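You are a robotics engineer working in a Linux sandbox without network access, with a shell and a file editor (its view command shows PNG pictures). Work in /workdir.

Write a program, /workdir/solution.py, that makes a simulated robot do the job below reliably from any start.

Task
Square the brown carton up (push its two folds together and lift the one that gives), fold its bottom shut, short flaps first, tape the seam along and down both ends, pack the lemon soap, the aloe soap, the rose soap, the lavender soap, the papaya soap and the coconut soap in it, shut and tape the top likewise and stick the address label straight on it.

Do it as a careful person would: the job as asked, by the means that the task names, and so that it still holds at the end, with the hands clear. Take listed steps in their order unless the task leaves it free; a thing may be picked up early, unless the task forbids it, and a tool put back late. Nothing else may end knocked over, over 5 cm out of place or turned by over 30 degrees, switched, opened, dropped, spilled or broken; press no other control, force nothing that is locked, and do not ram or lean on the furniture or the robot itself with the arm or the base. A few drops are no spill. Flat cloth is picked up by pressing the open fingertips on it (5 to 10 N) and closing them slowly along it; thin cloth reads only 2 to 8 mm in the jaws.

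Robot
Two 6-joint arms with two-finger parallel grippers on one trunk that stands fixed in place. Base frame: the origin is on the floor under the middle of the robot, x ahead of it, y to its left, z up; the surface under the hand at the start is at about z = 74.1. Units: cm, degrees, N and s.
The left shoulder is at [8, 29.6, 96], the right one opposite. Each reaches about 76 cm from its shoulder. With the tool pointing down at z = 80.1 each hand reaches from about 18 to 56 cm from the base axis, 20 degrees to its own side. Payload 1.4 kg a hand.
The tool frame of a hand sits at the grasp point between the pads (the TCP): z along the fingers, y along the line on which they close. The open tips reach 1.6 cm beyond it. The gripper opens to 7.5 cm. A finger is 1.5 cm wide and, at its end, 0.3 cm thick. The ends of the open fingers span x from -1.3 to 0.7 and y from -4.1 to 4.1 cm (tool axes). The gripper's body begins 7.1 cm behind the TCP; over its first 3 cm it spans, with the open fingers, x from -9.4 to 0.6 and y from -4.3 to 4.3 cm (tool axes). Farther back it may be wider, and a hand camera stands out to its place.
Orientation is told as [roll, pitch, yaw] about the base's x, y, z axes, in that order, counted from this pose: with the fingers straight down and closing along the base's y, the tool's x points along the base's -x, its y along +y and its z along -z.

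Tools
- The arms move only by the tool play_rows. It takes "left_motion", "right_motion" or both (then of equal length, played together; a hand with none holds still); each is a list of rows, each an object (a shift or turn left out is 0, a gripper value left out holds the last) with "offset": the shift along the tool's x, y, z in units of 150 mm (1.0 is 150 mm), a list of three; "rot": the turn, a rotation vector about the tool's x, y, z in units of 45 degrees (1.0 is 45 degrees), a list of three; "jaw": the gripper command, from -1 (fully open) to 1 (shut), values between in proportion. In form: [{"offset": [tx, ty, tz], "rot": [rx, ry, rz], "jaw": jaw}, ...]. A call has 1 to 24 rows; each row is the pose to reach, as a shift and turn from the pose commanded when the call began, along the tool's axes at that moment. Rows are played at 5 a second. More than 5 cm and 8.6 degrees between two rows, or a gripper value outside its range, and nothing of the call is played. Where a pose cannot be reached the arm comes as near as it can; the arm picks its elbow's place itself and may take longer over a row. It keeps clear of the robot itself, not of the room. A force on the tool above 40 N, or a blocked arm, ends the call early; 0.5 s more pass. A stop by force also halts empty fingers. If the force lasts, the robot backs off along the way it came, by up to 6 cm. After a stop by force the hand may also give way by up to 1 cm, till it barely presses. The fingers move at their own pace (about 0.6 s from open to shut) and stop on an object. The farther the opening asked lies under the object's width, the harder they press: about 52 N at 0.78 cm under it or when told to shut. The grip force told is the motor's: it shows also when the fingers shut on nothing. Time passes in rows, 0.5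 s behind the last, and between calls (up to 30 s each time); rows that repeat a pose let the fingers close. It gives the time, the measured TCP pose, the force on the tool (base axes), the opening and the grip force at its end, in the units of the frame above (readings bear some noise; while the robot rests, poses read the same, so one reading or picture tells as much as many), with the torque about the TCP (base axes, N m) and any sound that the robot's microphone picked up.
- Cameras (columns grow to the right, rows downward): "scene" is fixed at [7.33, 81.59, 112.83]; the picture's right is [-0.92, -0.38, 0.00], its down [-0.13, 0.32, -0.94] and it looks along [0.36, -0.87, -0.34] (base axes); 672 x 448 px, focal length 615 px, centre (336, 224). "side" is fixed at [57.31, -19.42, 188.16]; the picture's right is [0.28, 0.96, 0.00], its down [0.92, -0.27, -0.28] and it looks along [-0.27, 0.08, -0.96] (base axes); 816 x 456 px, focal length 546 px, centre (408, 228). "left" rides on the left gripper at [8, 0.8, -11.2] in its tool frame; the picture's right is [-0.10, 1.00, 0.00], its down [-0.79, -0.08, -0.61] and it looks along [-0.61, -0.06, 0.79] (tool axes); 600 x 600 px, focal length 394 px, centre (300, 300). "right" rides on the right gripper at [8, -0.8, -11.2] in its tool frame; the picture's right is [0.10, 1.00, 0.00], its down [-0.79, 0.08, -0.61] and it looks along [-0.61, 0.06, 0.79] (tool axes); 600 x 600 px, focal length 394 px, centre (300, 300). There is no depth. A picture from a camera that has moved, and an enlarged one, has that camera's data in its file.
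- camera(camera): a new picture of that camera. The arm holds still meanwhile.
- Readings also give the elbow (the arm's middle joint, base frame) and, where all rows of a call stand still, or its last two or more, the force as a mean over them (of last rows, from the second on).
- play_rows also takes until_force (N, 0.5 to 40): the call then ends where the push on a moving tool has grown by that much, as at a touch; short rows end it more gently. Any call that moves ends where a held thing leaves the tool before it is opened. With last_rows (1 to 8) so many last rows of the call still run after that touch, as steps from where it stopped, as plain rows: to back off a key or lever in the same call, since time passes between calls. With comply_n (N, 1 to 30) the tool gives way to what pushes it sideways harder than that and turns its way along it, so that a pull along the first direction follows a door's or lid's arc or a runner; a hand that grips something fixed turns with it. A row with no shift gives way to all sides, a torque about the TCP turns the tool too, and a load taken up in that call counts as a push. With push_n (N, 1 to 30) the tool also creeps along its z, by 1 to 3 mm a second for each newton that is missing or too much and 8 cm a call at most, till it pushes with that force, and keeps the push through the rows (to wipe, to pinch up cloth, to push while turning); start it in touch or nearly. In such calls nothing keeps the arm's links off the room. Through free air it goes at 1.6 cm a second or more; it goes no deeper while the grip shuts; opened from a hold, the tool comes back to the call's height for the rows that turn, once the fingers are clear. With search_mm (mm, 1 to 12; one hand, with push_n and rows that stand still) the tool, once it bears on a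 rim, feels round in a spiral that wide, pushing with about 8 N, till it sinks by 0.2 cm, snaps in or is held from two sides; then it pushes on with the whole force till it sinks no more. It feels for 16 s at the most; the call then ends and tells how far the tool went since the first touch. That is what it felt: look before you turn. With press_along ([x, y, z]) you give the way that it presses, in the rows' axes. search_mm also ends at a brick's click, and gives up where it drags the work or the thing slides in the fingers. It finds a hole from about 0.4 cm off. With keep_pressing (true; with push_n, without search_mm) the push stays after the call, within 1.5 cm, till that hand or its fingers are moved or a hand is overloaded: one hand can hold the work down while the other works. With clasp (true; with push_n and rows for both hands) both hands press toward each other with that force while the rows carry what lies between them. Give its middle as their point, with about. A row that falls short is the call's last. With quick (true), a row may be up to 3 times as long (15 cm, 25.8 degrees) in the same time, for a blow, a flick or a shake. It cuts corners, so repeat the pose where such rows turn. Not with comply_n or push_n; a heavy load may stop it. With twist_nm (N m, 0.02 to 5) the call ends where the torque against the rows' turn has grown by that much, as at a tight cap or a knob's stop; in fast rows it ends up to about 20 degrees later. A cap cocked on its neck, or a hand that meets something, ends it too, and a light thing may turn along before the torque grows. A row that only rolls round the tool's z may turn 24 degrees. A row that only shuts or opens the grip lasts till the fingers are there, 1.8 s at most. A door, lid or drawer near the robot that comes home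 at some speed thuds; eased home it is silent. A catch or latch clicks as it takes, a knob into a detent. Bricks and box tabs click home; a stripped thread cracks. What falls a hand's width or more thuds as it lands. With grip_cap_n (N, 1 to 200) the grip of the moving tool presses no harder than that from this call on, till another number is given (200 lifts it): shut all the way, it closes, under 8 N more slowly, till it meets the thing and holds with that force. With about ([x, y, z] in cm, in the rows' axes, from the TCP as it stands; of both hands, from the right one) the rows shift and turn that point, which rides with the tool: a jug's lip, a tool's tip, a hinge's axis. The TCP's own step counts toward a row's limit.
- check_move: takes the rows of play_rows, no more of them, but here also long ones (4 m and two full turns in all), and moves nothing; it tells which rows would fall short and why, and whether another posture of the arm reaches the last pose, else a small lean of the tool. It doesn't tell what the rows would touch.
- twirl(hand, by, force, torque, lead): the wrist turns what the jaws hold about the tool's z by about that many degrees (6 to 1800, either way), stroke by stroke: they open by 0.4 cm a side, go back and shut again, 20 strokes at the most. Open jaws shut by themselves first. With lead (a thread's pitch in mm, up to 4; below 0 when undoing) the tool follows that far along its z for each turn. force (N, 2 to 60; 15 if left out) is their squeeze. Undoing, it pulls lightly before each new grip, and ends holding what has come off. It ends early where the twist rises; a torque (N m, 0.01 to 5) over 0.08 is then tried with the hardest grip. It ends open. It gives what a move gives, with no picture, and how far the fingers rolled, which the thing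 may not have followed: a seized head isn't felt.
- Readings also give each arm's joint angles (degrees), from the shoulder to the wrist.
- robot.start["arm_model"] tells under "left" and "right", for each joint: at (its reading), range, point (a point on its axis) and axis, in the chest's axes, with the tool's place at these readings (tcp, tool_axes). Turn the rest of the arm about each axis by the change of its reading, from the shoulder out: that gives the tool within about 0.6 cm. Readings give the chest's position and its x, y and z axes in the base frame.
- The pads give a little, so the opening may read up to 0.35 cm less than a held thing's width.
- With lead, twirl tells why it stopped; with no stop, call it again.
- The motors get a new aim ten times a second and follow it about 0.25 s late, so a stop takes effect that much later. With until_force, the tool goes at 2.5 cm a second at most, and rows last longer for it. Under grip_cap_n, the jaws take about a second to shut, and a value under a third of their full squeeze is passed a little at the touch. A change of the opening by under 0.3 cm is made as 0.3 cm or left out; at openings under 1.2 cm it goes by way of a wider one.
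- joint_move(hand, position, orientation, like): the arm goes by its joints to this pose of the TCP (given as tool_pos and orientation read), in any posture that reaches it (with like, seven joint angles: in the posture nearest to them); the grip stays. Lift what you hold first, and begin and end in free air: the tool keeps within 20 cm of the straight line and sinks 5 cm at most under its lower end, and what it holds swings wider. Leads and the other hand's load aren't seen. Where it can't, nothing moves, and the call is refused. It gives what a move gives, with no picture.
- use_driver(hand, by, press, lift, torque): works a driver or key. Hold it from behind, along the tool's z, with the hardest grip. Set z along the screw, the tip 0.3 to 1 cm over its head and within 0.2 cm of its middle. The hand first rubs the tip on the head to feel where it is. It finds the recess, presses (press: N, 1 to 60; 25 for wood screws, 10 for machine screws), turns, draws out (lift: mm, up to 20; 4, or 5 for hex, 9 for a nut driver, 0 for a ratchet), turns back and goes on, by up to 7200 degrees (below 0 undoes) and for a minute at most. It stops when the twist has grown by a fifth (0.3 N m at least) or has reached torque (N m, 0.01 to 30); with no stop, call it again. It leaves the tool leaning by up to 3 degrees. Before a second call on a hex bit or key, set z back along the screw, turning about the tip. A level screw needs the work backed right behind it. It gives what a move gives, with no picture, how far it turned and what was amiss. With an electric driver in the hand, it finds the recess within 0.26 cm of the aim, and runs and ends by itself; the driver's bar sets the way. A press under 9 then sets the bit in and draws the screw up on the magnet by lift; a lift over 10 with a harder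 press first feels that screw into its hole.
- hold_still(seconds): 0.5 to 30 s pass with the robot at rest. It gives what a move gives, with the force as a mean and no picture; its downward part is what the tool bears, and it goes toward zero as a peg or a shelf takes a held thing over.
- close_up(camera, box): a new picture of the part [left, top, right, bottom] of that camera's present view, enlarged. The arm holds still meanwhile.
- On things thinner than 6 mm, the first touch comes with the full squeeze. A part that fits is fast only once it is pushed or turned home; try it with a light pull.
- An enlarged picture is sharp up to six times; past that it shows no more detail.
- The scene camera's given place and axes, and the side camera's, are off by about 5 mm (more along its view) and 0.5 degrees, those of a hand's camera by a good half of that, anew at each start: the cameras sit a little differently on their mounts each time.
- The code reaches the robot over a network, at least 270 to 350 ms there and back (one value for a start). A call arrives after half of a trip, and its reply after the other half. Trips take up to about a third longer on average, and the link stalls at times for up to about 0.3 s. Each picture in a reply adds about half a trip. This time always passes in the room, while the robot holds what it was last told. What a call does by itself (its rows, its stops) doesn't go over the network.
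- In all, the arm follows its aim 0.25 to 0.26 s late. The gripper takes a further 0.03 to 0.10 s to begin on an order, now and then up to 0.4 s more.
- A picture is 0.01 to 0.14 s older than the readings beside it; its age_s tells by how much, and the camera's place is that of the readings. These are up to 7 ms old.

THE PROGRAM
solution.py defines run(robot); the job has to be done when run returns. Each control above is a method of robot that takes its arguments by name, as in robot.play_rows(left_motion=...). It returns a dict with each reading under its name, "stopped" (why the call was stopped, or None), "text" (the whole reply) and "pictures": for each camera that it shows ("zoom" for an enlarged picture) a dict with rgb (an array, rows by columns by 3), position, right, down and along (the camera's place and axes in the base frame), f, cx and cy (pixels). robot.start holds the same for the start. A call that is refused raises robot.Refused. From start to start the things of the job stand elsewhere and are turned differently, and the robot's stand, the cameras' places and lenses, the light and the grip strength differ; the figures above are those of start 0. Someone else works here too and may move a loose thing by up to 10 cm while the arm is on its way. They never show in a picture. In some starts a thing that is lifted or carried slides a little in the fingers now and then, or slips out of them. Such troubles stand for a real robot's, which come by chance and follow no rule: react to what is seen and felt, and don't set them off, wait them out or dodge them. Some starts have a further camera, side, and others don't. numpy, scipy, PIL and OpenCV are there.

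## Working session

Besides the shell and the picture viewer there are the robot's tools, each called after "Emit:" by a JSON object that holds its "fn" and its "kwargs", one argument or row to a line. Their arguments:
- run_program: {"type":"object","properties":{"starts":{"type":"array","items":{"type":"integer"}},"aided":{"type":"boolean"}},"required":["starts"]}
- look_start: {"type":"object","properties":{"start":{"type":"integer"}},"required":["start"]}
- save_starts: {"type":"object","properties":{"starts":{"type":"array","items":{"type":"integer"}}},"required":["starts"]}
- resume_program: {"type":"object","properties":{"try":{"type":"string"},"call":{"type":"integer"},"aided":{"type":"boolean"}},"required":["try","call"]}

Start 0 reads:
clock: 0.0
left_tool_pos: [31.47, 23.6, 96.8]
left_orientation: [-0.4, 0.0, -0.1]
left_ft_force: [0.2, 0.2, 0.0]
left_torque: [0.01, 0.03, 0.01]
left_gripper_width: 7.5
left_finger_force: 0.0
left_joint angles: [11.9, 7.3, 0.0, 99.6, 73.0, 89.6, 11.8]
left_elbow: [11.21, 28.91, 122.2]
right_tool_pos: [26.77, -5.64, 99.72]
right_orientation: [-0.2, -0.4, 0.2]
right_ft_force: [-0.4, 0.0, -0.6]
right_torque: [-0.02, -0.02, 0.01]
right_gripper_width: 7.5
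right_finger_force: 0.0
right_joint angles: [44.3, 17.4, 0.0, 80.5, 82.0, 90.4, 44.0]
right_elbow: [13.1, -23.09, 121.19]
chest position: [0.02, 0.0, 96.01]
chest axes: [[1.0, -0.0002, 0.0], [0.0002, 1.0, 0.0], [0.0, 0.0, 1.0]]
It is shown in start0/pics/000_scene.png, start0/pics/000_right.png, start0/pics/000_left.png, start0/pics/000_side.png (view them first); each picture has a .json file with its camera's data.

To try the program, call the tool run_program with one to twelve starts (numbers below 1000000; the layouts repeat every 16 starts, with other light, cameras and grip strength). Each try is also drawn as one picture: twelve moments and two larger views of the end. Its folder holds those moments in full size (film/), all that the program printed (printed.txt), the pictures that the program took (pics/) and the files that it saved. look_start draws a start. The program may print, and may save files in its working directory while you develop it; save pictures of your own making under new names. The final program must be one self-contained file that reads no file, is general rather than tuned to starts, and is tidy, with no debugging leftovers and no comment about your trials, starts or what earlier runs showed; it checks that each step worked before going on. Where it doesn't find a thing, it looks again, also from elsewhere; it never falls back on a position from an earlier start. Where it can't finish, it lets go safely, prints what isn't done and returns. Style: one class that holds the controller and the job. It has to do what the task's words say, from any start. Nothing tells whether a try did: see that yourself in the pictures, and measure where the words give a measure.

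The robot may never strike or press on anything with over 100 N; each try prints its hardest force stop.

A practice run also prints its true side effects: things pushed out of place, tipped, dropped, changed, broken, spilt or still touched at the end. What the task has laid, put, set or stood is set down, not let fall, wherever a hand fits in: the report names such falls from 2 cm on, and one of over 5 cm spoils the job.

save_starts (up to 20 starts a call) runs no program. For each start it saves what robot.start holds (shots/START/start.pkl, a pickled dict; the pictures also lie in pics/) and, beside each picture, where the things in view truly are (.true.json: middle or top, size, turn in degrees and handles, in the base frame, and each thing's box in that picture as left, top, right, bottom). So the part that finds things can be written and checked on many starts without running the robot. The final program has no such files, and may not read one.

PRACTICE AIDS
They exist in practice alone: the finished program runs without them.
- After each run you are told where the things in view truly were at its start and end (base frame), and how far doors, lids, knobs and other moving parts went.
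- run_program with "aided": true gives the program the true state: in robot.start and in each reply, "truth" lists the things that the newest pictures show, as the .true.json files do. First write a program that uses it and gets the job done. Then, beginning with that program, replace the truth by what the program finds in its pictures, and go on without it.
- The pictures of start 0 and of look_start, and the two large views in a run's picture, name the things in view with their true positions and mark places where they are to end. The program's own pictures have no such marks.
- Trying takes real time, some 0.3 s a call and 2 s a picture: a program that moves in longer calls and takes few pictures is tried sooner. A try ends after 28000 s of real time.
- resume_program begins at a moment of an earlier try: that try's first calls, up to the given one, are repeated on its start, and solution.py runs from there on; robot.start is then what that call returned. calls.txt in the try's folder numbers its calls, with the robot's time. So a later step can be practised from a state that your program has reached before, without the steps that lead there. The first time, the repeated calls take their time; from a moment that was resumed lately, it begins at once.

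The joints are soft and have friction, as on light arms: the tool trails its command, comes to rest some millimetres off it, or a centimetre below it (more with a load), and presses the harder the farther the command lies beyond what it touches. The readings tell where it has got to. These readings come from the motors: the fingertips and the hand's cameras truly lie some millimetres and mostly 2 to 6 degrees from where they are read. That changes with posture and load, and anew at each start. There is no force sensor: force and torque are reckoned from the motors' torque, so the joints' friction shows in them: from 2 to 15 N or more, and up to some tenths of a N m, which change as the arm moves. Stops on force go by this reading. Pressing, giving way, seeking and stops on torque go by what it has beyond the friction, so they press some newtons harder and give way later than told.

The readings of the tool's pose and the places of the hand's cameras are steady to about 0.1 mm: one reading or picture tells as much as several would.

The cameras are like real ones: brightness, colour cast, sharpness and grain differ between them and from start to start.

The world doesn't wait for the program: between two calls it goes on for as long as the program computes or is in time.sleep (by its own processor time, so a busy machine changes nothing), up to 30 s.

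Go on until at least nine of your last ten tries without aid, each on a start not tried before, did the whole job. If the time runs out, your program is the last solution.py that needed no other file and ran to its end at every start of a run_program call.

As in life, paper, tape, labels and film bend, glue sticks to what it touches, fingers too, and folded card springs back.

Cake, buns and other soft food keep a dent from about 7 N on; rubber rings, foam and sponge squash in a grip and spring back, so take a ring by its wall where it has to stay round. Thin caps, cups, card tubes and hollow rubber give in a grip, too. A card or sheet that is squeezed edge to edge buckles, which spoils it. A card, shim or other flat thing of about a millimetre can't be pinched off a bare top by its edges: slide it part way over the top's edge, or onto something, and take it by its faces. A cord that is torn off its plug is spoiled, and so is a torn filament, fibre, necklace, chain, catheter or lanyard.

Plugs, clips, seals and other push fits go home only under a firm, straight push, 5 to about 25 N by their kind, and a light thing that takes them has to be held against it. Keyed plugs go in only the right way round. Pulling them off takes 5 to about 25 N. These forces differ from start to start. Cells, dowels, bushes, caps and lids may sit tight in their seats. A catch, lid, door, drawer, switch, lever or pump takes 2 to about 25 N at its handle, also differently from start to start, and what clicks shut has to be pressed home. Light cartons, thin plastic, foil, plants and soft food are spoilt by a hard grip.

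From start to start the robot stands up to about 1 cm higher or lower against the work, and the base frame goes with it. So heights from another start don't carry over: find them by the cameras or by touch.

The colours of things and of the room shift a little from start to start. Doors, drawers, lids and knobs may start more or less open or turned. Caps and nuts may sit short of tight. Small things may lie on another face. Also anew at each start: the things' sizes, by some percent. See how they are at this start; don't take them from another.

```bash
cd /workdir; ls -laR . | head -60; nproc; free -g; python3 -c "import cv2, scipy, numpy; print(cv2.__version__, scipy.__version__, numpy.__version__)"; for f in start0/pics/*.json; do echo $f; cat $f; echo; done
```

```text
.:
total 16
drwxr-xr-x  4 agent agent 4096 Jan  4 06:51 .
drwxr-xr-x 22 root  root  4096 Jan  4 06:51 ..
drwxr-xr-x  2 agent agent 4096 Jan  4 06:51 pics
drwxr-xr-x  3 agent agent 4096 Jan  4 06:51 start0

./pics:
total 8
drwxr-xr-x 2 agent agent 4096 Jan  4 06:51 .
drwxr-xr-x 4 agent agent 4096 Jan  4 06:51 ..

./start0:
total 12
drwxr-xr-x 3 agent agent 4096 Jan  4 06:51 .
drwxr-xr-x 4 agent agent 4096 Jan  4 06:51 ..
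drwxr-xr-x 2 agent agent 4096 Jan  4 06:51 pics

./start0/pics:
total 1944
drwxr-xr-x 2 agent agent   4096 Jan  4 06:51 .
drwxr-xr-x 3 agent agent   4096 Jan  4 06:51 ..
-rw-r--r-- 1 agent agent    197 Jan  1  1970 000_left.json
-rw-r--r-- 1 agent agent 538323 Jan  1  1970 000_left.png
-rw-r--r-- 1 agent agent    196 Jan  1  1970 000_right.json
-rw-r--r-- 1 agent agent 432198 Jan  1  1970 000_right.png
-rw-r--r-- 1 agent agent    195 Jan  1  1970 000_scene.json
-rw-r--r-- 1 agent agent 484163 Jan  1  1970 000_scene.png
-rw-r--r-- 1 agent agent    196 Jan  1  1970 000_side.json
-rw-r--r-- 1 agent agent 502314 Jan  1  1970 000_side.png
2
               total        used        free      shared  buff/cache   available
Mem:               3           0           3           0           0           3
Swap:              0           0           0
4.12.0 1.16.1 2.3.5
start0/pics/000_left.json
{"position": [23.32, 24.45, 107.89], "right": [0.0984, 0.9951, -0.0087], "down": [0.7882, -0.0726, 0.6112], "along": [0.6075, -0.067, -0.7915], "f": 394.4, "cx": 300.0, "cy": 300.0, "age_s": 0.043}
start0/pics/000_right.json
{"position": [18.72, -6.44, 110.75], "right": [-0.1017, 0.9948, -0.0051], "down": [0.7842, 0.0833, 0.6149], "along": [0.6121, 0.0585, -0.7886], "f": 394.4, "cx": 300.0, "cy": 300.0, "age_s": 0.02}
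start0/pics/000_scene.json
{"position": [7.33, 81.59, 112.83], "right": [-0.923, -0.3847, 0.0], "down": [-0.1318, 0.3163, -0.9395], "along": [0.3614, -0.8672, -0.3426], "f": 615.4, "cx": 336.0, "cy": 224.0, "age_s": 0.103}
start0/pics/000_side.json
{"position": [57.31, -19.42, 188.16], "right": [0.2782, 0.9605, 0.0], "down": [0.9227, -0.2673, -0.2779], "along": [-0.2669, 0.0773, -0.9606], "f": 545.7, "cx": 408.0, "cy": 228.0, "age_s": 0.085}
```

View /workdir/start0/pics/000_scene.png

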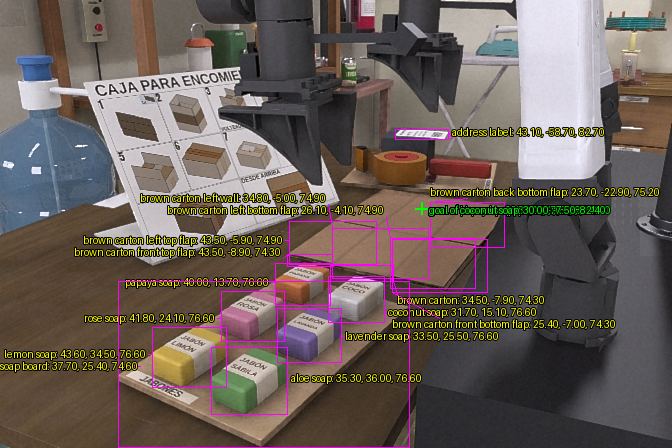

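View /workdir/start0/pics/000_side.png

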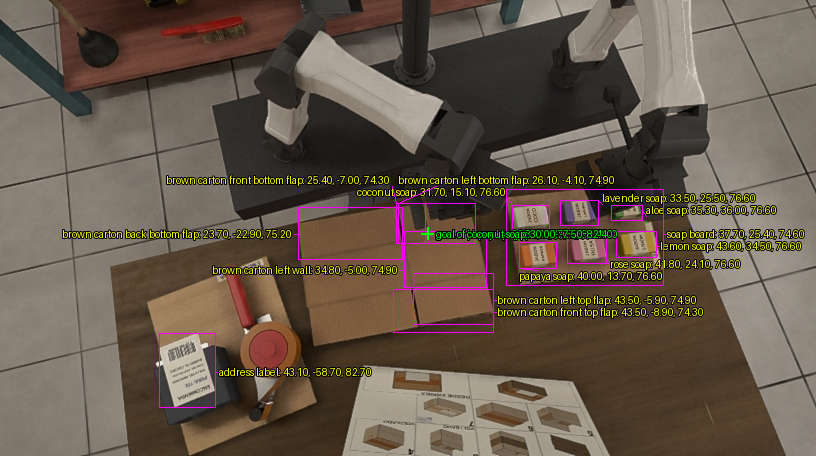

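View /workdir/start0/pics/000_left.png

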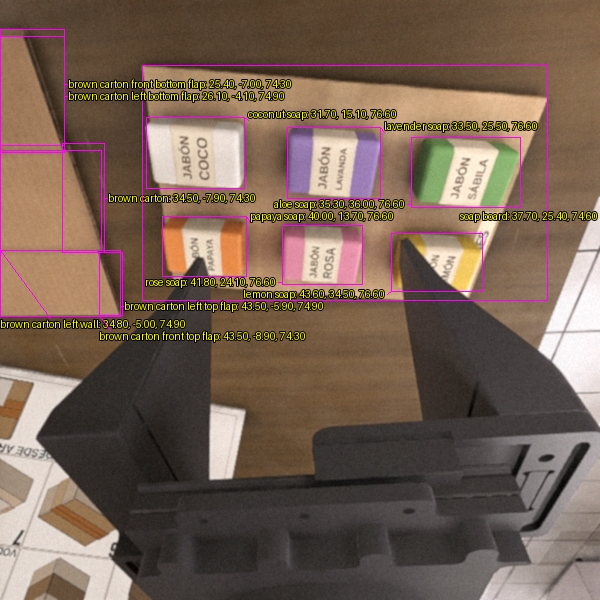

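View /workdir/start0/pics/000_right.png

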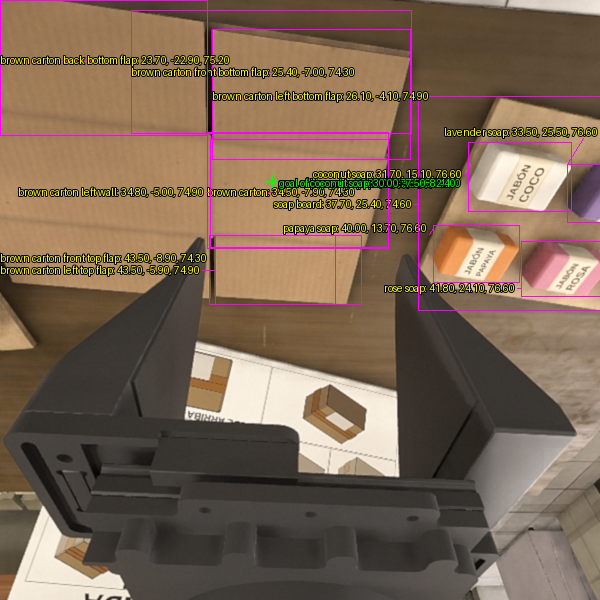

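Emit:
{"fn": "save_starts", "kwargs": {
  "starts": [0,1,2,3,4,5,6,7,8,9,10,11,12,13,14,15]
}}

```text
shots/0: start.pkl, pics/000_scene.true.json, pics/000_right.true.json, pics/000_left.true.json, pics/000_side.true.json
shots/1: start.pkl, pics/000_scene.true.json, pics/000_right.true.json, pics/000_left.true.json, pics/000_side.true.json
shots/2: start.pkl, pics/000_scene.true.json, pics/000_right.true.json, pics/000_left.true.json, pics/000_side.true.json
shots/3: start.pkl, pics/000_scene.true.json, pics/000_right.true.json, pics/000_left.true.json, pics/000_side.true.json
shots/4: start.pkl, pics/000_scene.true.json, pics/000_right.true.json, pics/000_left.true.json, pics/000_side.true.json
shots/5: start.pkl, pics/000_scene.true.json, pics/000_right.true.json, pics/000_left.true.json, pics/000_side.true.json
shots/6: start.pkl, pics/000_scene.true.json, pics/000_right.true.json, pics/000_left.true.json, pics/000_side.true.json
shots/7: start.pkl, pics/000_scene.true.json, pics/000_right.true.json, pics/000_left.true.json, pics/000_side.true.json
shots/8: start.pkl, pics/000_scene.true.json, pics/000_right.true.json, pics/000_left.true.json, pics/000_side.true.json
shots/9: start.pkl, pics/000_scene.true.json, pics/000_right.true.json, pics/000_left.true.json, pics/000_side.true.json
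shots/10: start.pkl, pics/000_scene.true.json, pics/000_right.true.json, pics/000_left.true.json, pics/000_side.true.json
shots/11: start.pkl, pics/000_scene.true.json, pics/000_right.true.json, pics/000_left.true.json, pics/000_side.true.json
shots/12: start.pkl, pics/000_scene.true.json, pics/000_right.true.json, pics/000_left.true.json, pics/000_side.true.json
shots/13: start.pkl, pics/000_scene.true.json, pics/000_right.true.json, pics/000_left.true.json, pics/000_side.true.json
shots/14: start.pkl, pics/000_scene.true.json, pics/000_right.true.json, pics/000_left.true.json, pics/000_side.true.json
shots/15: start.pkl, pics/000_scene.true.json, pics/000_right.true.json, pics/000_left.true.json, pics/000_side.true.json
```

```bash
cd /workdir; ls -R shots | head -40; cat shots/0/pics/*side.true.json
```

```text
shots:
0
1
10
11
12
13
14
15
2
3
4
5
6
7
8
9

shots/0:
pics
start.pkl

shots/0/pics:
000_left.json
000_left.png
000_left.true.json
000_right.json
000_right.png
000_right.true.json
000_scene.json
000_scene.png
000_scene.true.json
000_side.json
000_side.png
000_side.true.json

shots/1:
pics
start.pkl

{"time_s": 0.0, "things": [{"name": "brown carton", "centre": [34.5, -7.9, 74.3], "size": [22.0, 10.1, 0.4], "yaw": -96.0, "tilt": 0, "foot_top_z": [74.1, 74.4]}, {"name": "lemon soap", "centre": [43.6, 34.5, 76.6], "size": [4.5, 6.9, 2.9], "yaw": 170.0, "tilt": 0, "foot_top_z": [75.1, 78.0], "box": [616, 231, 656, 257]}, {"name": "brown carton inside", "top": [30.0, -7.5, 82.4], "size": [20.8, 14.8], "yaw": -96.0}, {"name": "aloe soap", "centre": [35.3, 36.0, 76.6], "size": [4.5, 6.9, 2.9], "yaw": 170.0, "tilt": 0, "foot_top_z": [75.1, 78.0], "box": [611, 205, 642, 220]}, {"name": "rose soap", "centre": [41.8, 24.1, 76.6], "size": [4.5, 6.9, 2.9], "yaw": 170.0, "tilt":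 0, "foot_top_z": [75.1, 78.0], "box": [567, 237, 606, 263]}, {"name": "lavender soap", "centre": [33.5, 25.5, 76.6], "size": [4.5, 6.9, 2.9], "yaw": 170.0, "tilt": 0, "foot_top_z": [75.1, 78.0], "box": [560, 200, 598, 225]}, {"name": "papaya soap", "centre": [40.0, 13.7, 76.6], "size": [4.5, 6.9, 2.9], "yaw": 170.0, "tilt": 0, "foot_top_z": [75.1, 78.0], "box": [519, 242, 556, 268]}, {"name": "coconut soap", "centre": [31.7, 15.1, 76.6], "size": [4.5, 6.9, 2.9], "yaw": 170.0, "tilt": 0, "foot_top_z": [75.1, 78.0], "box": [512, 205, 549, 230]}, {"name": "address label", "centre": [43.1, -58.7, 82.7], "size": [7.6, 11.4, 0.0], "yaw": -84.0, "tilt": 0, "foot_top_z": [82.6, 82.8], "box": [159, 333, 215, 407]}, {"name": "soap board", "centre": [37.7, 25.4, 74.6], "size": [19.5, 30.5, 1.1], "yaw": 170.0, "tilt": 0, "foot_top_z": [74.1, 75.1], "box": [506, 189, 663, 285]}, {"name": "brown carton left bottom flap", "centre": [26.1, -4.1, 74.9], "handles": [[22.6, -6.3, 75.0]], "moves": "turns", "axis": [-0.1, -0.99, 0.03], "pivot": [30.1, -4.5, 74.9], "now": 0.0, "shut_open": [90.0, 0.0], "box": [398, 203, 475, 243]}, {"name": "brown carton front bottom flap", "centre": [25.4, -7.0, 74.3], "handles": [[22.5, -3.1, 74.3]], "moves": "turns", "axis": [0.1, 0.99, 0.0], "pivot": [29.4, -7.4, 74.3], "now": 0.0, "shut_open": [90.0, 0.0], "box": [396, 203, 425, 243]}, {"name": "brown carton left wall", "centre": [34.8, -5.0, 74.9], "moves": "turns", "axis": [-0.99, 0.1, 0.0], "pivot": [33.9, -12.9, 75.0], "now": 2.0, "shut_open": [90.0, 0.0], "box": [404, 231, 486, 287]}, {"name": "brown carton left top flap", "centre": [43.5, -5.9, 74.9], "handles": [[46.7, -6.2, 74.9]], "moves": "turns", "axis": [0.1, 0.99, -0.03], "pivot": [39.4, -5.4, 74.9], "now": 0.0, "shut_open": [90.0, 0.0], "box":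 [413, 273, 493, 324]}, {"name": "brown carton back bottom flap", "centre": [23.7, -22.9, 75.2], "handles": [[20.1, -26.1, 75.2]], "moves": "turns", "axis": [-0.1, -0.99, 0.0], "pivot": [27.8, -23.3, 75.2], "now": 0.0, "shut_open": [90.0, 0.0], "box": [298, 207, 402, 259]}, {"name": "brown carton front top flap", "centre": [43.5, -8.9, 74.3], "handles": [[46.7, -9.2, 74.3]], "moves": "turns", "axis": [-0.1, -0.99, 0.0], "pivot": [39.5, -8.5, 74.3], "now": 0.0, "shut_open": [90.0, 0.0], "box": [393, 289, 493, 332]}]}
```

```bash
cd /workdir; cat > /tmp/a.py <<'E'
import pickle, json, glob, numpy as np
s=pickle.load(open('shots/0/start.pkl','rb'))
for k,v in s.items():
    if k=='pictures':
        for c,p in v.items(): print(c,{a:(b.shape if a=='rgb' else b) for a,b in p.items()})
    else: print(k,repr(v))
T={}
for f in glob.glob('shots/0/pics/*.true.json'):
    for t in json.load(open(f))['things']:
        t.pop('box',None); T[t['name']]=t
for t in T.values(): print(t)
E
python3 /tmp/a.py
cat > /tmp/b.py <<'E'
import pickle, json, glob, numpy as np
names=set()
for i in range(16):
    T={}
    for f in glob.glob(f'shots/{i}/pics/*.true.json'):
        for t in json.load(open(f))['things']:
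            t.pop('box',None); T[t['name']]=t
    names|=set(T)
    s=pickle.load(open(f'shots/{i}/start.pkl','rb'))
    print(i, 'L',s['left_tool_pos'],'R',s['right_tool_pos'],'chest',s['chest position'],'scene',np.round(s['pictures']['scene']['position']),'side',np.round(s['pictures']['side']['position']))
    for n in ['brown carton','brown carton inside','address label','soap board','lemon soap']:
        t=T.get(n)
        if t: print('   ',n,t.get('centre',t.get('top')),t['size'],t['yaw'],t.get('foot_top_z'))
    print('   ',[n for n in T if 'soap' in n])
print(names)
E
python3 /tmp/b.py
```

```text
stopped None
text 'clock: 0.0\nleft_tool_pos: [31.47, 23.6, 96.8]\nleft_orientation: [-0.4, 0.0, -0.1]\nleft_ft_force: [0.2, 0.2, 0.0]\nleft_torque: [0.01, 0.03, 0.01]\nleft_gripper_width: 7.5\nleft_finger_force: 0.0\nleft_joint angles: [11.9, 7.3, 0.0, 99.6, 73.0, 89.6, 11.8]\nleft_elbow: [11.21, 28.91, 122.2]\nright_tool_pos: [26.77, -5.64, 99.72]\nright_orientation: [-0.2, -0.4, 0.2]\nright_ft_force: [-0.4, 0.0, -0.6]\nright_torque: [-0.02, -0.02, 0.01]\nright_gripper_width: 7.5\nright_finger_force: 0.0\nright_joint angles: [44.3, 17.4, 0.0, 80.5, 82.0, 90.4, 44.0]\nright_elbow: [13.1, -23.09, 121.19]\nchest position: [0.02, 0.0, 96.01]\nchest axes: [[1.0, -0.0002, 0.0], [0.0002, 1.0, 0.0], [0.0, 0.0, 1.0]]'
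clock 0.0
left_tool_pos [31.47, 23.6, 96.8]
left_orientation [-0.4, 0.0, -0.1]
left_ft_force [0.2, 0.2, 0.0]
left_torque [0.01, 0.03, 0.01]
left_gripper_width 7.5
left_finger_force 0.0
left_joint angles [11.9, 7.3, 0.0, 99.6, 73.0, 89.6, 11.8]
left_elbow [11.21, 28.91, 122.2]
right_tool_pos [26.77, -5.64, 99.72]
right_orientation [-0.2, -0.4, 0.2]
right_ft_force [-0.4, 0.0, -0.6]
right_torque [-0.02, -0.02, 0.01]
right_gripper_width 7.5
right_finger_force 0.0
right_joint angles [44.3, 17.4, 0.0, 80.5, 82.0, 90.4, 44.0]
right_elbow [13.1, -23.09, 121.19]
chest position [0.02, 0.0, 96.01]
chest axes [[1.0, -0.0002, 0.0], [0.0002, 1.0, 0.0], [0.0, 0.0, 1.0]]
scene {'position': array([  7.33,  81.59, 112.83]), 'right': array([-0.923 , -0.3847,  0.    ]), 'down': array([-0.1318,  0.3163, -0.9395]), 'along': array([ 0.3614, -0.8672, -0.3426]), 'f': 615.4, 'cx': 336.0, 'cy': 224.0, 'age_s': 0.103, 'rgb': (448, 672, 3)}
right {'position': array([ 18.72,  -6.44, 110.75]), 'right': array([-0.1017,  0.9948, -0.0051]), 'down': array([0.7842, 0.0833, 0.6149]), 'along': array([ 0.6121,  0.0585, -0.7886]), 'f': 394.4, 'cx': 300.0, 'cy': 300.0, 'age_s': 0.02, 'rgb': (600, 600, 3)}
left {'position': array([ 23.32,  24.45, 107.89]), 'right': array([ 0.0984,  0.9951, -0.0087]), 'down': array([ 0.7882, -0.0726,  0.6112]), 'along': array([ 0.6075, -0.067 , -0.7915]), 'f': 394.4, 'cx': 300.0, 'cy': 300.0, 'age_s': 0.043, 'rgb': (600, 600, 3)}
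side {'position': array([ 57.31, -19.42, 188.16]), 'right': array([0.2782, 0.9605, 0.    ]), 'down': array([ 0.9227, -0.2673, -0.2779]), 'along': array([-0.2669,  0.0773, -0.9606]), 'f': 545.7, 'cx': 408.0, 'cy': 228.0, 'age_s': 0.085, 'rgb': (456, 816, 3)}
arm_model {'left': {'at': [11.89, 7.26, 0.0, 99.61, 73.04, 89.58, 11.84], 'range': [[-148.0, 173.0], [-88.0, 118.0], [0.0, 0.0], [2.0, 175.0], [-88.0, 88.0], [2.0, 178.0], [-118.0, 118.0]], 'point': [[6.0, 30.0, -4.09], [7.96, 29.59, 0.0], [7.96, 29.59, 0.0], [11.22, 28.9, 26.19], [35.87, 23.71, 24.82], [39.75, 22.9, 17.42], [35.88, 23.68, 13.89]], 'axis': [[0.0, 0.0, -1.0], [0.206, 0.9785, 0.0], [0.0, 0.0, 0.0], [0.206, 0.9785, 0.0], [0.206, 0.9785, 0.0], [0.9786, -0.206, 0.0014], [0.0002, 0.0075, 1.0]], 'slides': [False, False, False, False, False, False, False], 'tcp': [31.48, 23.59, 0.79], 'tool_axes': [[-1.0, 0.0008, 0.0001], [0.0008, 1.0, -0.0075], [-0.0002, -0.0075, -1.0]]}, 'right': {'at': [44.3, 17.44, 0.0, 80.45, 81.98, 90.39, 44.04], 'range': [[-148.0, 173.0], [-88.0, 118.0], [0.0, 0.0], [2.0, 175.0], [-88.0, 88.0], [2.0, 178.0], [-118.0, 118.0]], 'point': [[6.0, -30.0, -4.09], [7.43, -28.6, 0.0], [7.43, -28.6, 0.0], [13.09, -23.07, 25.19], [31.05, -5.55, 27.76], [33.89, -2.78, 20.37], [31.09, -5.55, 16.83]], 'axis': [[0.0, 0.0, 1.0], [-0.6984, 0.7157, 0.0], [0.0, 0.0, 0.0], [-0.6984, 0.7157, 0.0], [-0.6984, 0.7157, 0.0], [-0.7157, -0.6984, -0.0021], [0.0063, -0.0034, -1.0]], 'slides': [False, False, False, False, False, False, False], 'tcp': [26.77, -5.62, 3.7], 'tool_axes': [[-1.0, -0.0045, -0.0063], [-0.0045, 1.0, -0.0034], [0.0063, -0.0034, -1.0]]}}
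{'name': 'brown carton', 'centre': [34.5, -7.9, 74.3], 'size': [22.0, 10.1, 0.4], 'yaw': -96.0, 'tilt': 0, 'foot_top_z': [74.1, 74.4]}
{'name': 'lemon soap', 'centre': [43.6, 34.5, 76.6], 'size': [4.5, 6.9, 2.9], 'yaw': 170.0, 'tilt': 0, 'foot_top_z': [75.1, 78.0]}
{'name': 'brown carton inside', 'top': [30.0, -7.5, 82.4], 'size': [20.8, 14.8], 'yaw': -96.0}
{'name': 'aloe soap', 'centre': [35.3, 36.0, 76.6], 'size': [4.5, 6.9, 2.9], 'yaw': 170.0, 'tilt': 0, 'foot_top_z': [75.1, 78.0]}
{'name': 'rose soap', 'centre': [41.8, 24.1, 76.6], 'size': [4.5, 6.9, 2.9], 'yaw': 170.0, 'tilt': 0, 'foot_top_z': [75.1, 78.0]}
{'name': 'lavender soap', 'centre': [33.5, 25.5, 76.6], 'size': [4.5, 6.9, 2.9], 'yaw': 170.0, 'tilt': 0, 'foot_top_z': [75.1, 78.0]}
{'name': 'papaya soap', 'centre': [40.0, 13.7, 76.6], 'size': [4.5, 6.9, 2.9], 'yaw': 170.0, 'tilt': 0, 'foot_top_z': [75.1, 78.0]}
{'name': 'coconut soap', 'centre': [31.7, 15.1, 76.6], 'size': [4.5, 6.9, 2.9], 'yaw': 170.0, 'tilt': 0, 'foot_top_z': [75.1, 78.0]}
{'name': 'address label', 'centre': [43.1, -58.7, 82.7], 'size': [7.6, 11.4, 0.0], 'yaw': -84.0, 'tilt': 0, 'foot_top_z': [82.6, 82.8]}
{'name': 'soap board', 'centre': [37.7, 25.4, 74.6], 'size': [19.5, 30.5, 1.1], 'yaw': 170.0, 'tilt': 0, 'foot_top_z': [74.1, 75.1]}
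{'name': 'brown carton left bottom flap', 'centre': [26.1, -4.1, 74.9], 'handles': [[22.6, -6.3, 75.0]], 'moves': 'turns', 'axis': [-0.1, -0.99, 0.03], 'pivot': [30.1, -4.5, 74.9], 'now': 0.0, 'shut_open': [90.0, 0.0]}
{'name': 'brown carton front bottom flap', 'centre': [25.4, -7.0, 74.3], 'handles': [[22.5, -3.1, 74.3]], 'moves': 'turns', 'axis': [0.1, 0.99, 0.0], 'pivot': [29.4, -7.4, 74.3], 'now': 0.0, 'shut_open': [90.0, 0.0]}
{'name': 'brown carton left wall', 'centre': [34.8, -5.0, 74.9], 'moves': 'turns', 'axis': [-0.99, 0.1, 0.0], 'pivot': [33.9, -12.9, 75.0], 'now': 2.0, 'shut_open': [90.0, 0.0]}
{'name': 'brown carton left top flap', 'centre': [43.5, -5.9, 74.9], 'handles': [[46.7, -6.2, 74.9]], 'moves': 'turns', 'axis': [0.1, 0.99, -0.03], 'pivot': [39.4, -5.4, 74.9], 'now': 0.0, 'shut_open': [90.0, 0.0]}
{'name': 'brown carton back bottom flap', 'centre': [23.7, -22.9, 75.2], 'handles': [[20.1, -26.1, 75.2]], 'moves': 'turns', 'axis': [-0.1, -0.99, 0.0], 'pivot': [27.8, -23.3, 75.2], 'now': 0.0, 'shut_open': [90.0, 0.0]}
{'name': 'brown carton front top flap', 'centre': [43.5, -8.9, 74.3], 'handles': [[46.7, -9.2, 74.3]], 'moves': 'turns', 'axis': [-0.1, -0.99, 0.0], 'pivot': [39.5, -8.5, 74.3], 'now': 0.0, 'shut_open': [90.0, 0.0]}
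0 L [31.47, 23.6, 96.8] R [26.77, -5.64, 99.72] chest [0.02, 0.0, 96.01] scene [  7.  82. 113.] side [ 57. -19. 188.]
    brown carton [34.5, -7.9, 74.3] [22.0, 10.1, 0.4] -96.0 [74.1, 74.4]
    brown carton inside [30.0, -7.5, 82.4] [20.8, 14.8] -96.0 None
    address label [43.1, -58.7, 82.7] [7.6, 11.4, 0.0] -84.0 [82.6, 82.8]
    soap board [37.7, 25.4, 74.6] [19.5, 30.5, 1.1] 170.0 [74.1, 75.1]
    lemon soap [43.6, 34.5, 76.6] [4.5, 6.9, 2.9] 170.0 [75.1, 78.0]
    ['lemon soap', 'aloe soap', 'rose soap', 'lavender soap', 'papaya soap', 'coconut soap', 'soap board']
1 L [21.45, 51.35, 97.95] R [27.08, -3.59, 98.08] chest [0.01, -0.02, 96.01] scene [-14. -85. 129.] side [  7.  17. 189.]
    brown carton [48.4, -2.2, 75.5] [22.0, 10.1, 0.4] -97.0 [75.3, 75.7]
    brown carton inside [44.0, -1.7, 83.7] [20.8, 14.8] -97.0 None
    address label [48.8, -55.4, 83.9] [7.6, 11.4, 0.0] -89.0 [83.9, 84.0]
    lemon soap [60.5, 26.4, 77.8] [4.8, 7.4, 3.0] 79.0 [76.3, 79.3]
    ['lemon soap', 'aloe soap', 'rose soap', 'lavender soap', 'papaya soap', 'coconut soap']
2 L [26.31, 29.39, 97.53] R [27.16, -0.43, 97.79] chest [0.01, -0.01, 96.01] scene [ 11. -93. 117.] side [ 42.   4. 191.]
    brown carton [36.7, 3.7, 75.1] [22.0, 10.1, 0.4] -76.0 [74.9, 75.3]
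    brown carton inside [32.4, 2.5, 83.3] [20.8, 14.8] -76.0 None
    address label [41.7, -47.0, 83.6] [7.6, 11.4, 0.0] -92.0 [83.5, 83.6]
    lemon soap [55.4, 43.3, 77.6] [4.8, 7.4, 3.0] 154.0 [76.1, 79.1]
    ['lemon soap', 'aloe soap', 'rose soap', 'lavender soap', 'papaya soap', 'coconut soap']
3 L [16.87, 53.38, 102.02] R [27.05, 3.99, 97.44] chest [0.0, 0.0, 96.02] scene [ -1.  93. 107.] side [ 18.  32. 186.]
    brown carton [43.3, 10.5, 74.8] [22.0, 10.1, 0.4] -99.0 [74.6, 75.0]
    brown carton inside [38.8, 11.2, 83.0] [20.8, 14.8] -99.0 None
    address label [51.0, -40.3, 83.2] [7.6, 11.4, 0.0] -88.0 [83.2, 83.3]
    lemon soap [63.7, 38.3, 77.2] [4.9, 7.5, 3.2] 95.0 [75.6, 78.8]
    ['lemon soap', 'aloe soap', 'rose soap', 'lavender soap', 'papaya soap', 'coconut soap']
4 L [31.5, 33.02, 97.89] R [26.92, 3.54, 98.1] chest [0.02, 0.0, 96.02] scene [ 71.  79. 132.] side [-10. -26. 223.]
    brown carton [26.9, 0.6, 75.4] [22.0, 10.1, 0.4] -80.0 [75.2, 75.6]
    brown carton inside [22.5, -0.2, 83.6] [20.8, 14.8] -80.0 None
    address label [41.1, -50.8, 83.8] [7.6, 11.4, 0.0] -84.0 [83.8, 83.9]
    soap board [37.0, 35.6, 75.8] [21.7, 31.2, 1.2] 75.0 [75.2, 76.4]
    lemon soap [45.7, 28.5, 77.9] [4.5, 7.0, 3.1] 75.0 [76.4, 79.5]
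    ['lemon soap', 'aloe soap', 'rose soap', 'lavender soap', 'papaya soap', 'coconut soap', 'soap board']
5 L [26.28, 46.23, 97.42] R [26.1, -8.4, 100.67] chest [0.01, -0.01, 95.99] scene [ -18. -101.  115.] side [ 10. -35. 193.]
    brown carton [44.4, -14.1, 75.0] [22.0, 10.1, 0.4] -110.0 [74.8, 75.2]
    brown carton inside [40.2, -12.6, 83.2] [20.8, 14.8] -110.0 None
    address label [45.0, -67.9, 83.4] [7.6, 11.4, 0.0] -80.0 [83.4, 83.5]
    lemon soap [59.7, 28.2, 77.4] [4.6, 7.1, 2.9] -178.0 [76.0, 78.9]
    ['lemon soap', 'aloe soap', 'rose soap', 'lavender soap', 'papaya soap', 'coconut soap']
6 L [21.71, 51.05, 97.97] R [27.14, -1.57, 98.07] chest [0.01, -0.01, 95.99] scene [ -8. -90. 123.] side [ -2.  19. 222.]
    brown carton [42.0, -5.1, 75.4] [22.0, 10.1, 0.4] -78.0 [75.2, 75.6]
    brown carton inside [37.7, -6.1, 83.6] [20.8, 14.8] -78.0 None
    address label [51.4, -56.1, 83.9] [7.6, 11.4, 0.0] -80.0 [83.8, 83.9]
    lemon soap [45.6, 21.0, 77.9] [4.9, 7.6, 3.0] 19.0 [76.3, 79.4]
    ['lemon soap', 'aloe soap', 'rose soap', 'lavender soap', 'papaya soap', 'coconut soap']
7 L [32.24, 27.57, 96.83] R [26.77, -5.81, 96.9] chest [-0.01, 0.0, 96.02] scene [  4. -93. 123.] side [ 76.  -6. 182.]
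    brown carton [42.4, -3.9, 74.3] [22.0, 10.1, 0.4] -97.0 [74.1, 74.5]
    brown carton inside [38.0, -3.4, 82.5] [20.8, 14.8] -97.0 None
    address label [49.3, -54.3, 82.7] [7.6, 11.4, 0.0] -85.0 [82.7, 82.8]
    soap board [49.6, 33.3, 74.7] [20.1, 28.1, 1.1] -97.0 [74.1, 75.2]
    lemon soap [41.0, 38.6, 76.8] [4.6, 7.1, 3.2] -97.0 [75.2, 78.4]
    ['lemon soap', 'aloe soap', 'rose soap', 'lavender soap', 'papaya soap', 'coconut soap', 'soap board']
8 L [35.94, 28.88, 96.36] R [27.31, -0.05, 96.37] chest [-0.02, 0.0, 96.0] scene [ -8. -79. 123.] side [ 58.   5. 191.]
    brown carton [44.8, 3.8, 73.8] [22.0, 10.1, 0.4] -92.0 [73.6, 73.9]
    brown carton inside [40.3, 3.9, 81.9] [20.8, 14.8] -92.0 None
    address label [47.0, -47.2, 82.2] [7.6, 11.4, 0.0] -92.0 [82.1, 82.3]
    lemon soap [54.9, 39.3, 76.1] [5.1, 7.9, 2.8] -79.0 [74.6, 77.5]
    ['lemon soap', 'aloe soap', 'rose soap', 'lavender soap', 'papaya soap', 'coconut soap']
9 L [35.63, 30.69, 96.75] R [27.11, -1.59, 96.86] chest [-0.01, 0.0, 96.01] scene [  21. -102.  115.] side [ 27. -30. 188.]
    brown carton [39.3, -3.3, 74.2] [22.0, 10.1, 0.4] -87.0 [74.0, 74.4]
    brown carton inside [34.9, -3.5, 82.4] [20.8, 14.8] -87.0 None
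    address label [46.0, -53.9, 82.6] [7.6, 11.4, 0.0] -87.0 [82.6, 82.7]
    soap board [44.2, 30.8, 74.6] [19.6, 30.8, 1.2] 42.0 [74.0, 75.2]
    lemon soap [47.9, 20.5, 76.7] [4.7, 7.3, 3.0] 42.0 [75.2, 78.2]
    ['lemon soap', 'aloe soap', 'rose soap', 'lavender soap', 'papaya soap', 'coconut soap', 'soap board']
10 L [26.32, 20.44, 103.31] R [27.24, -0.84, 98.05] chest [-0.0, -0.02, 96.01] scene [  3.  78. 119.] side [ 66.  -9. 184.]
    brown carton [40.1, 2.7, 75.4] [22.0, 10.1, 0.4] -107.0 [75.2, 75.5]
    brown carton inside [35.8, 4.0, 83.5] [20.8, 14.8] -107.0 None
    address label [39.8, -53.0, 83.8] [7.6, 11.4, 0.0] -95.0 [83.7, 83.9]
    lemon soap [30.9, 36.9, 77.8] [4.6, 7.0, 3.1] -105.0 [76.2, 79.3]
    ['lemon soap', 'aloe soap', 'rose soap', 'lavender soap', 'papaya soap', 'coconut soap']
11 L [24.98, 47.47, 102.49] R [30.49, -13.17, 97.96] chest [0.01, 0.0, 96.01] scene [-19. -90. 133.] side [  6.  -2. 192.]
    brown carton [36.6, -11.3, 75.4] [22.0, 10.1, 0.4] -96.0 [75.2, 75.6]
    brown carton inside [32.1, -10.9, 83.6] [20.8, 14.8] -96.0 None
    address label [35.5, -62.4, 83.8] [7.6, 11.4, 0.0] -96.0 [83.8, 83.9]
    lemon soap [47.1, 11.0, 77.7] [4.5, 6.9, 2.8] 7.0 [76.3, 79.1]
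    ['lemon soap', 'aloe soap', 'rose soap', 'lavender soap', 'papaya soap', 'coconut soap']
12 L [15.82, 53.79, 101.28] R [27.08, 3.05, 97.94] chest [-0.0, 0.0, 95.97] scene [  2. -87. 111.] side [  8.  30. 184.]
    brown carton [36.4, 8.6, 75.2] [22.0, 10.1, 0.4] -91.0 [75.1, 75.4]
    brown carton inside [31.9, 8.7, 83.4] [20.8, 14.8] -91.0 None
    address label [39.1, -42.4, 83.7] [7.6, 11.4, 0.0] -91.0 [83.6, 83.8]
    lemon soap [29.6, 29.0, 77.5] [4.7, 7.2, 2.9] -9.0 [76.1, 79.0]
    ['lemon soap', 'aloe soap', 'rose soap', 'lavender soap', 'papaya soap', 'coconut soap']
13 L [28.89, 40.8, 99.8] R [27.26, 1.43, 97.41] chest [0.0, -0.02, 96.02] scene [  -1. -126.  113.] side [ 46. -11. 190.]
    brown carton [40.9, 5.7, 74.8] [22.0, 10.1, 0.4] -88.0 [74.6, 75.0]
    brown carton inside [36.4, 5.5, 83.0] [20.8, 14.8] -88.0 None
    address label [46.5, -45.1, 83.3] [7.6, 11.4, 0.0] -88.0 [83.2, 83.3]
    soap board [35.7, 37.0, 75.2] [19.5, 30.0, 1.1] 8.0 [74.6, 75.8]
    lemon soap [32.9, 26.7, 77.3] [4.6, 7.1, 3.1] 8.0 [75.8, 78.8]
    ['lemon soap', 'aloe soap', 'rose soap', 'lavender soap', 'papaya soap', 'coconut soap', 'soap board']
14 L [18.97, 52.64, 101.93] R [27.19, -0.38, 97.88] chest [0.01, -0.0, 96.0] scene [-35. 111. 124.] side [ 65.  -7. 191.]
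    brown carton [44.8, 6.3, 75.2] [22.0, 10.1, 0.4] -96.0 [75.1, 75.4]
    brown carton inside [40.3, 6.7, 83.4] [20.8, 14.8] -96.0 None
    address label [42.0, -45.5, 83.7] [7.6, 11.4, 0.0] -95.0 [83.6, 83.8]
    lemon soap [48.5, 46.8, 77.7] [5.2, 8.0, 3.0] -123.0 [76.2, 79.2]
    ['lemon soap', 'aloe soap', 'rose soap', 'lavender soap', 'papaya soap', 'coconut soap']
15 L [31.07, 38.48, 97.94] R [27.1, -1.81, 97.97] chest [-0.0, -0.01, 95.98] scene [  7. -92. 127.] side [ 67. -16. 190.]
    brown carton [44.2, 7.4, 75.4] [22.0, 10.1, 0.4] -94.0 [75.2, 75.5]
    brown carton inside [39.7, 7.6, 83.5] [20.8, 14.8] -94.0 None
    address label [50.4, -50.9, 83.8] [7.6, 11.4, 0.0] -83.0 [83.7, 83.9]
    soap board [46.7, 37.6, 75.7] [19.8, 27.8, 1.0] -26.0 [75.2, 76.2]
    lemon soap [38.8, 31.3, 77.6] [4.9, 7.6, 2.8] -26.0 [76.2, 79.0]
    ['lemon soap', 'aloe soap', 'rose soap', 'lavender soap', 'papaya soap', 'coconut soap', 'soap board']
{'brown carton back bottom flap', 'brown carton right wall', 'rose soap', 'lavender soap', 'brown carton left top flap', 'brown carton front bottom flap', 'address label', 'soap board', 'brown carton', 'brown carton left bottom flap', 'brown carton right bottom flap', 'brown carton back wall', 'brown carton back top flap', 'brown carton left wall', 'papaya soap', 'aloe soap', 'brown carton inside', 'lemon soap', 'coconut soap', 'brown carton front top flap'}
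```

```bash
cd /workdir; mkdir -p tmp; cat > mont.py <<'E'
import sys, cv2, numpy as np
def mont(files,out,cols,w=None):
    ims=[cv2.imread(f) if isinstance(f,str) else f for f in files]
    w=w or max(i.shape[1] for i in ims)
    ims=[cv2.resize(i,(w,int(i.shape[0]*w/i.shape[1])),interpolation=cv2.INTER_AREA if w<i.shape[1] else cv2.INTER_CUBIC) for i in ims]
    h=max(i.shape[0] for i in ims)
    rows=(len(ims)+cols-1)//cols
    M=np.zeros((rows*h,cols*w,3),np.uint8)
    for k,i in enumerate(ims):
        r,c=divmod(k,cols)
        M[r*h:r*h+i.shape[0],c*w:(c+1)*w]=i
        if isinstance(files[k],str):
            t='/'.join(files[k].split('/')[-3:]).replace('pics/','').replace('.png','')
            cv2.putText(M,t,(c*w+3,r*h+13),0,0.45,(0,0,0),3); cv2.putText(M,t,(c*w+3,r*h+13),0,0.45,(0,255,255),1)
    cv2.imwrite(out,M)
if __name__=='__main__':
    mont(sys.argv[4:],sys.argv[1],int(sys.argv[2]),int(sys.argv[3]))
E
python3 mont.py tmp/m1.png 3 640 $(for i in 0 1 2 3 4 5 6 7 8; do echo shots/$i/pics/000_side.png; done)
python3 mont.py tmp/m2.png 3 640 $(for i in 0 1 2 3 4 5 6 7 8; do echo shots/$i/pics/000_scene.png; done)
```

```text
(no output)
```

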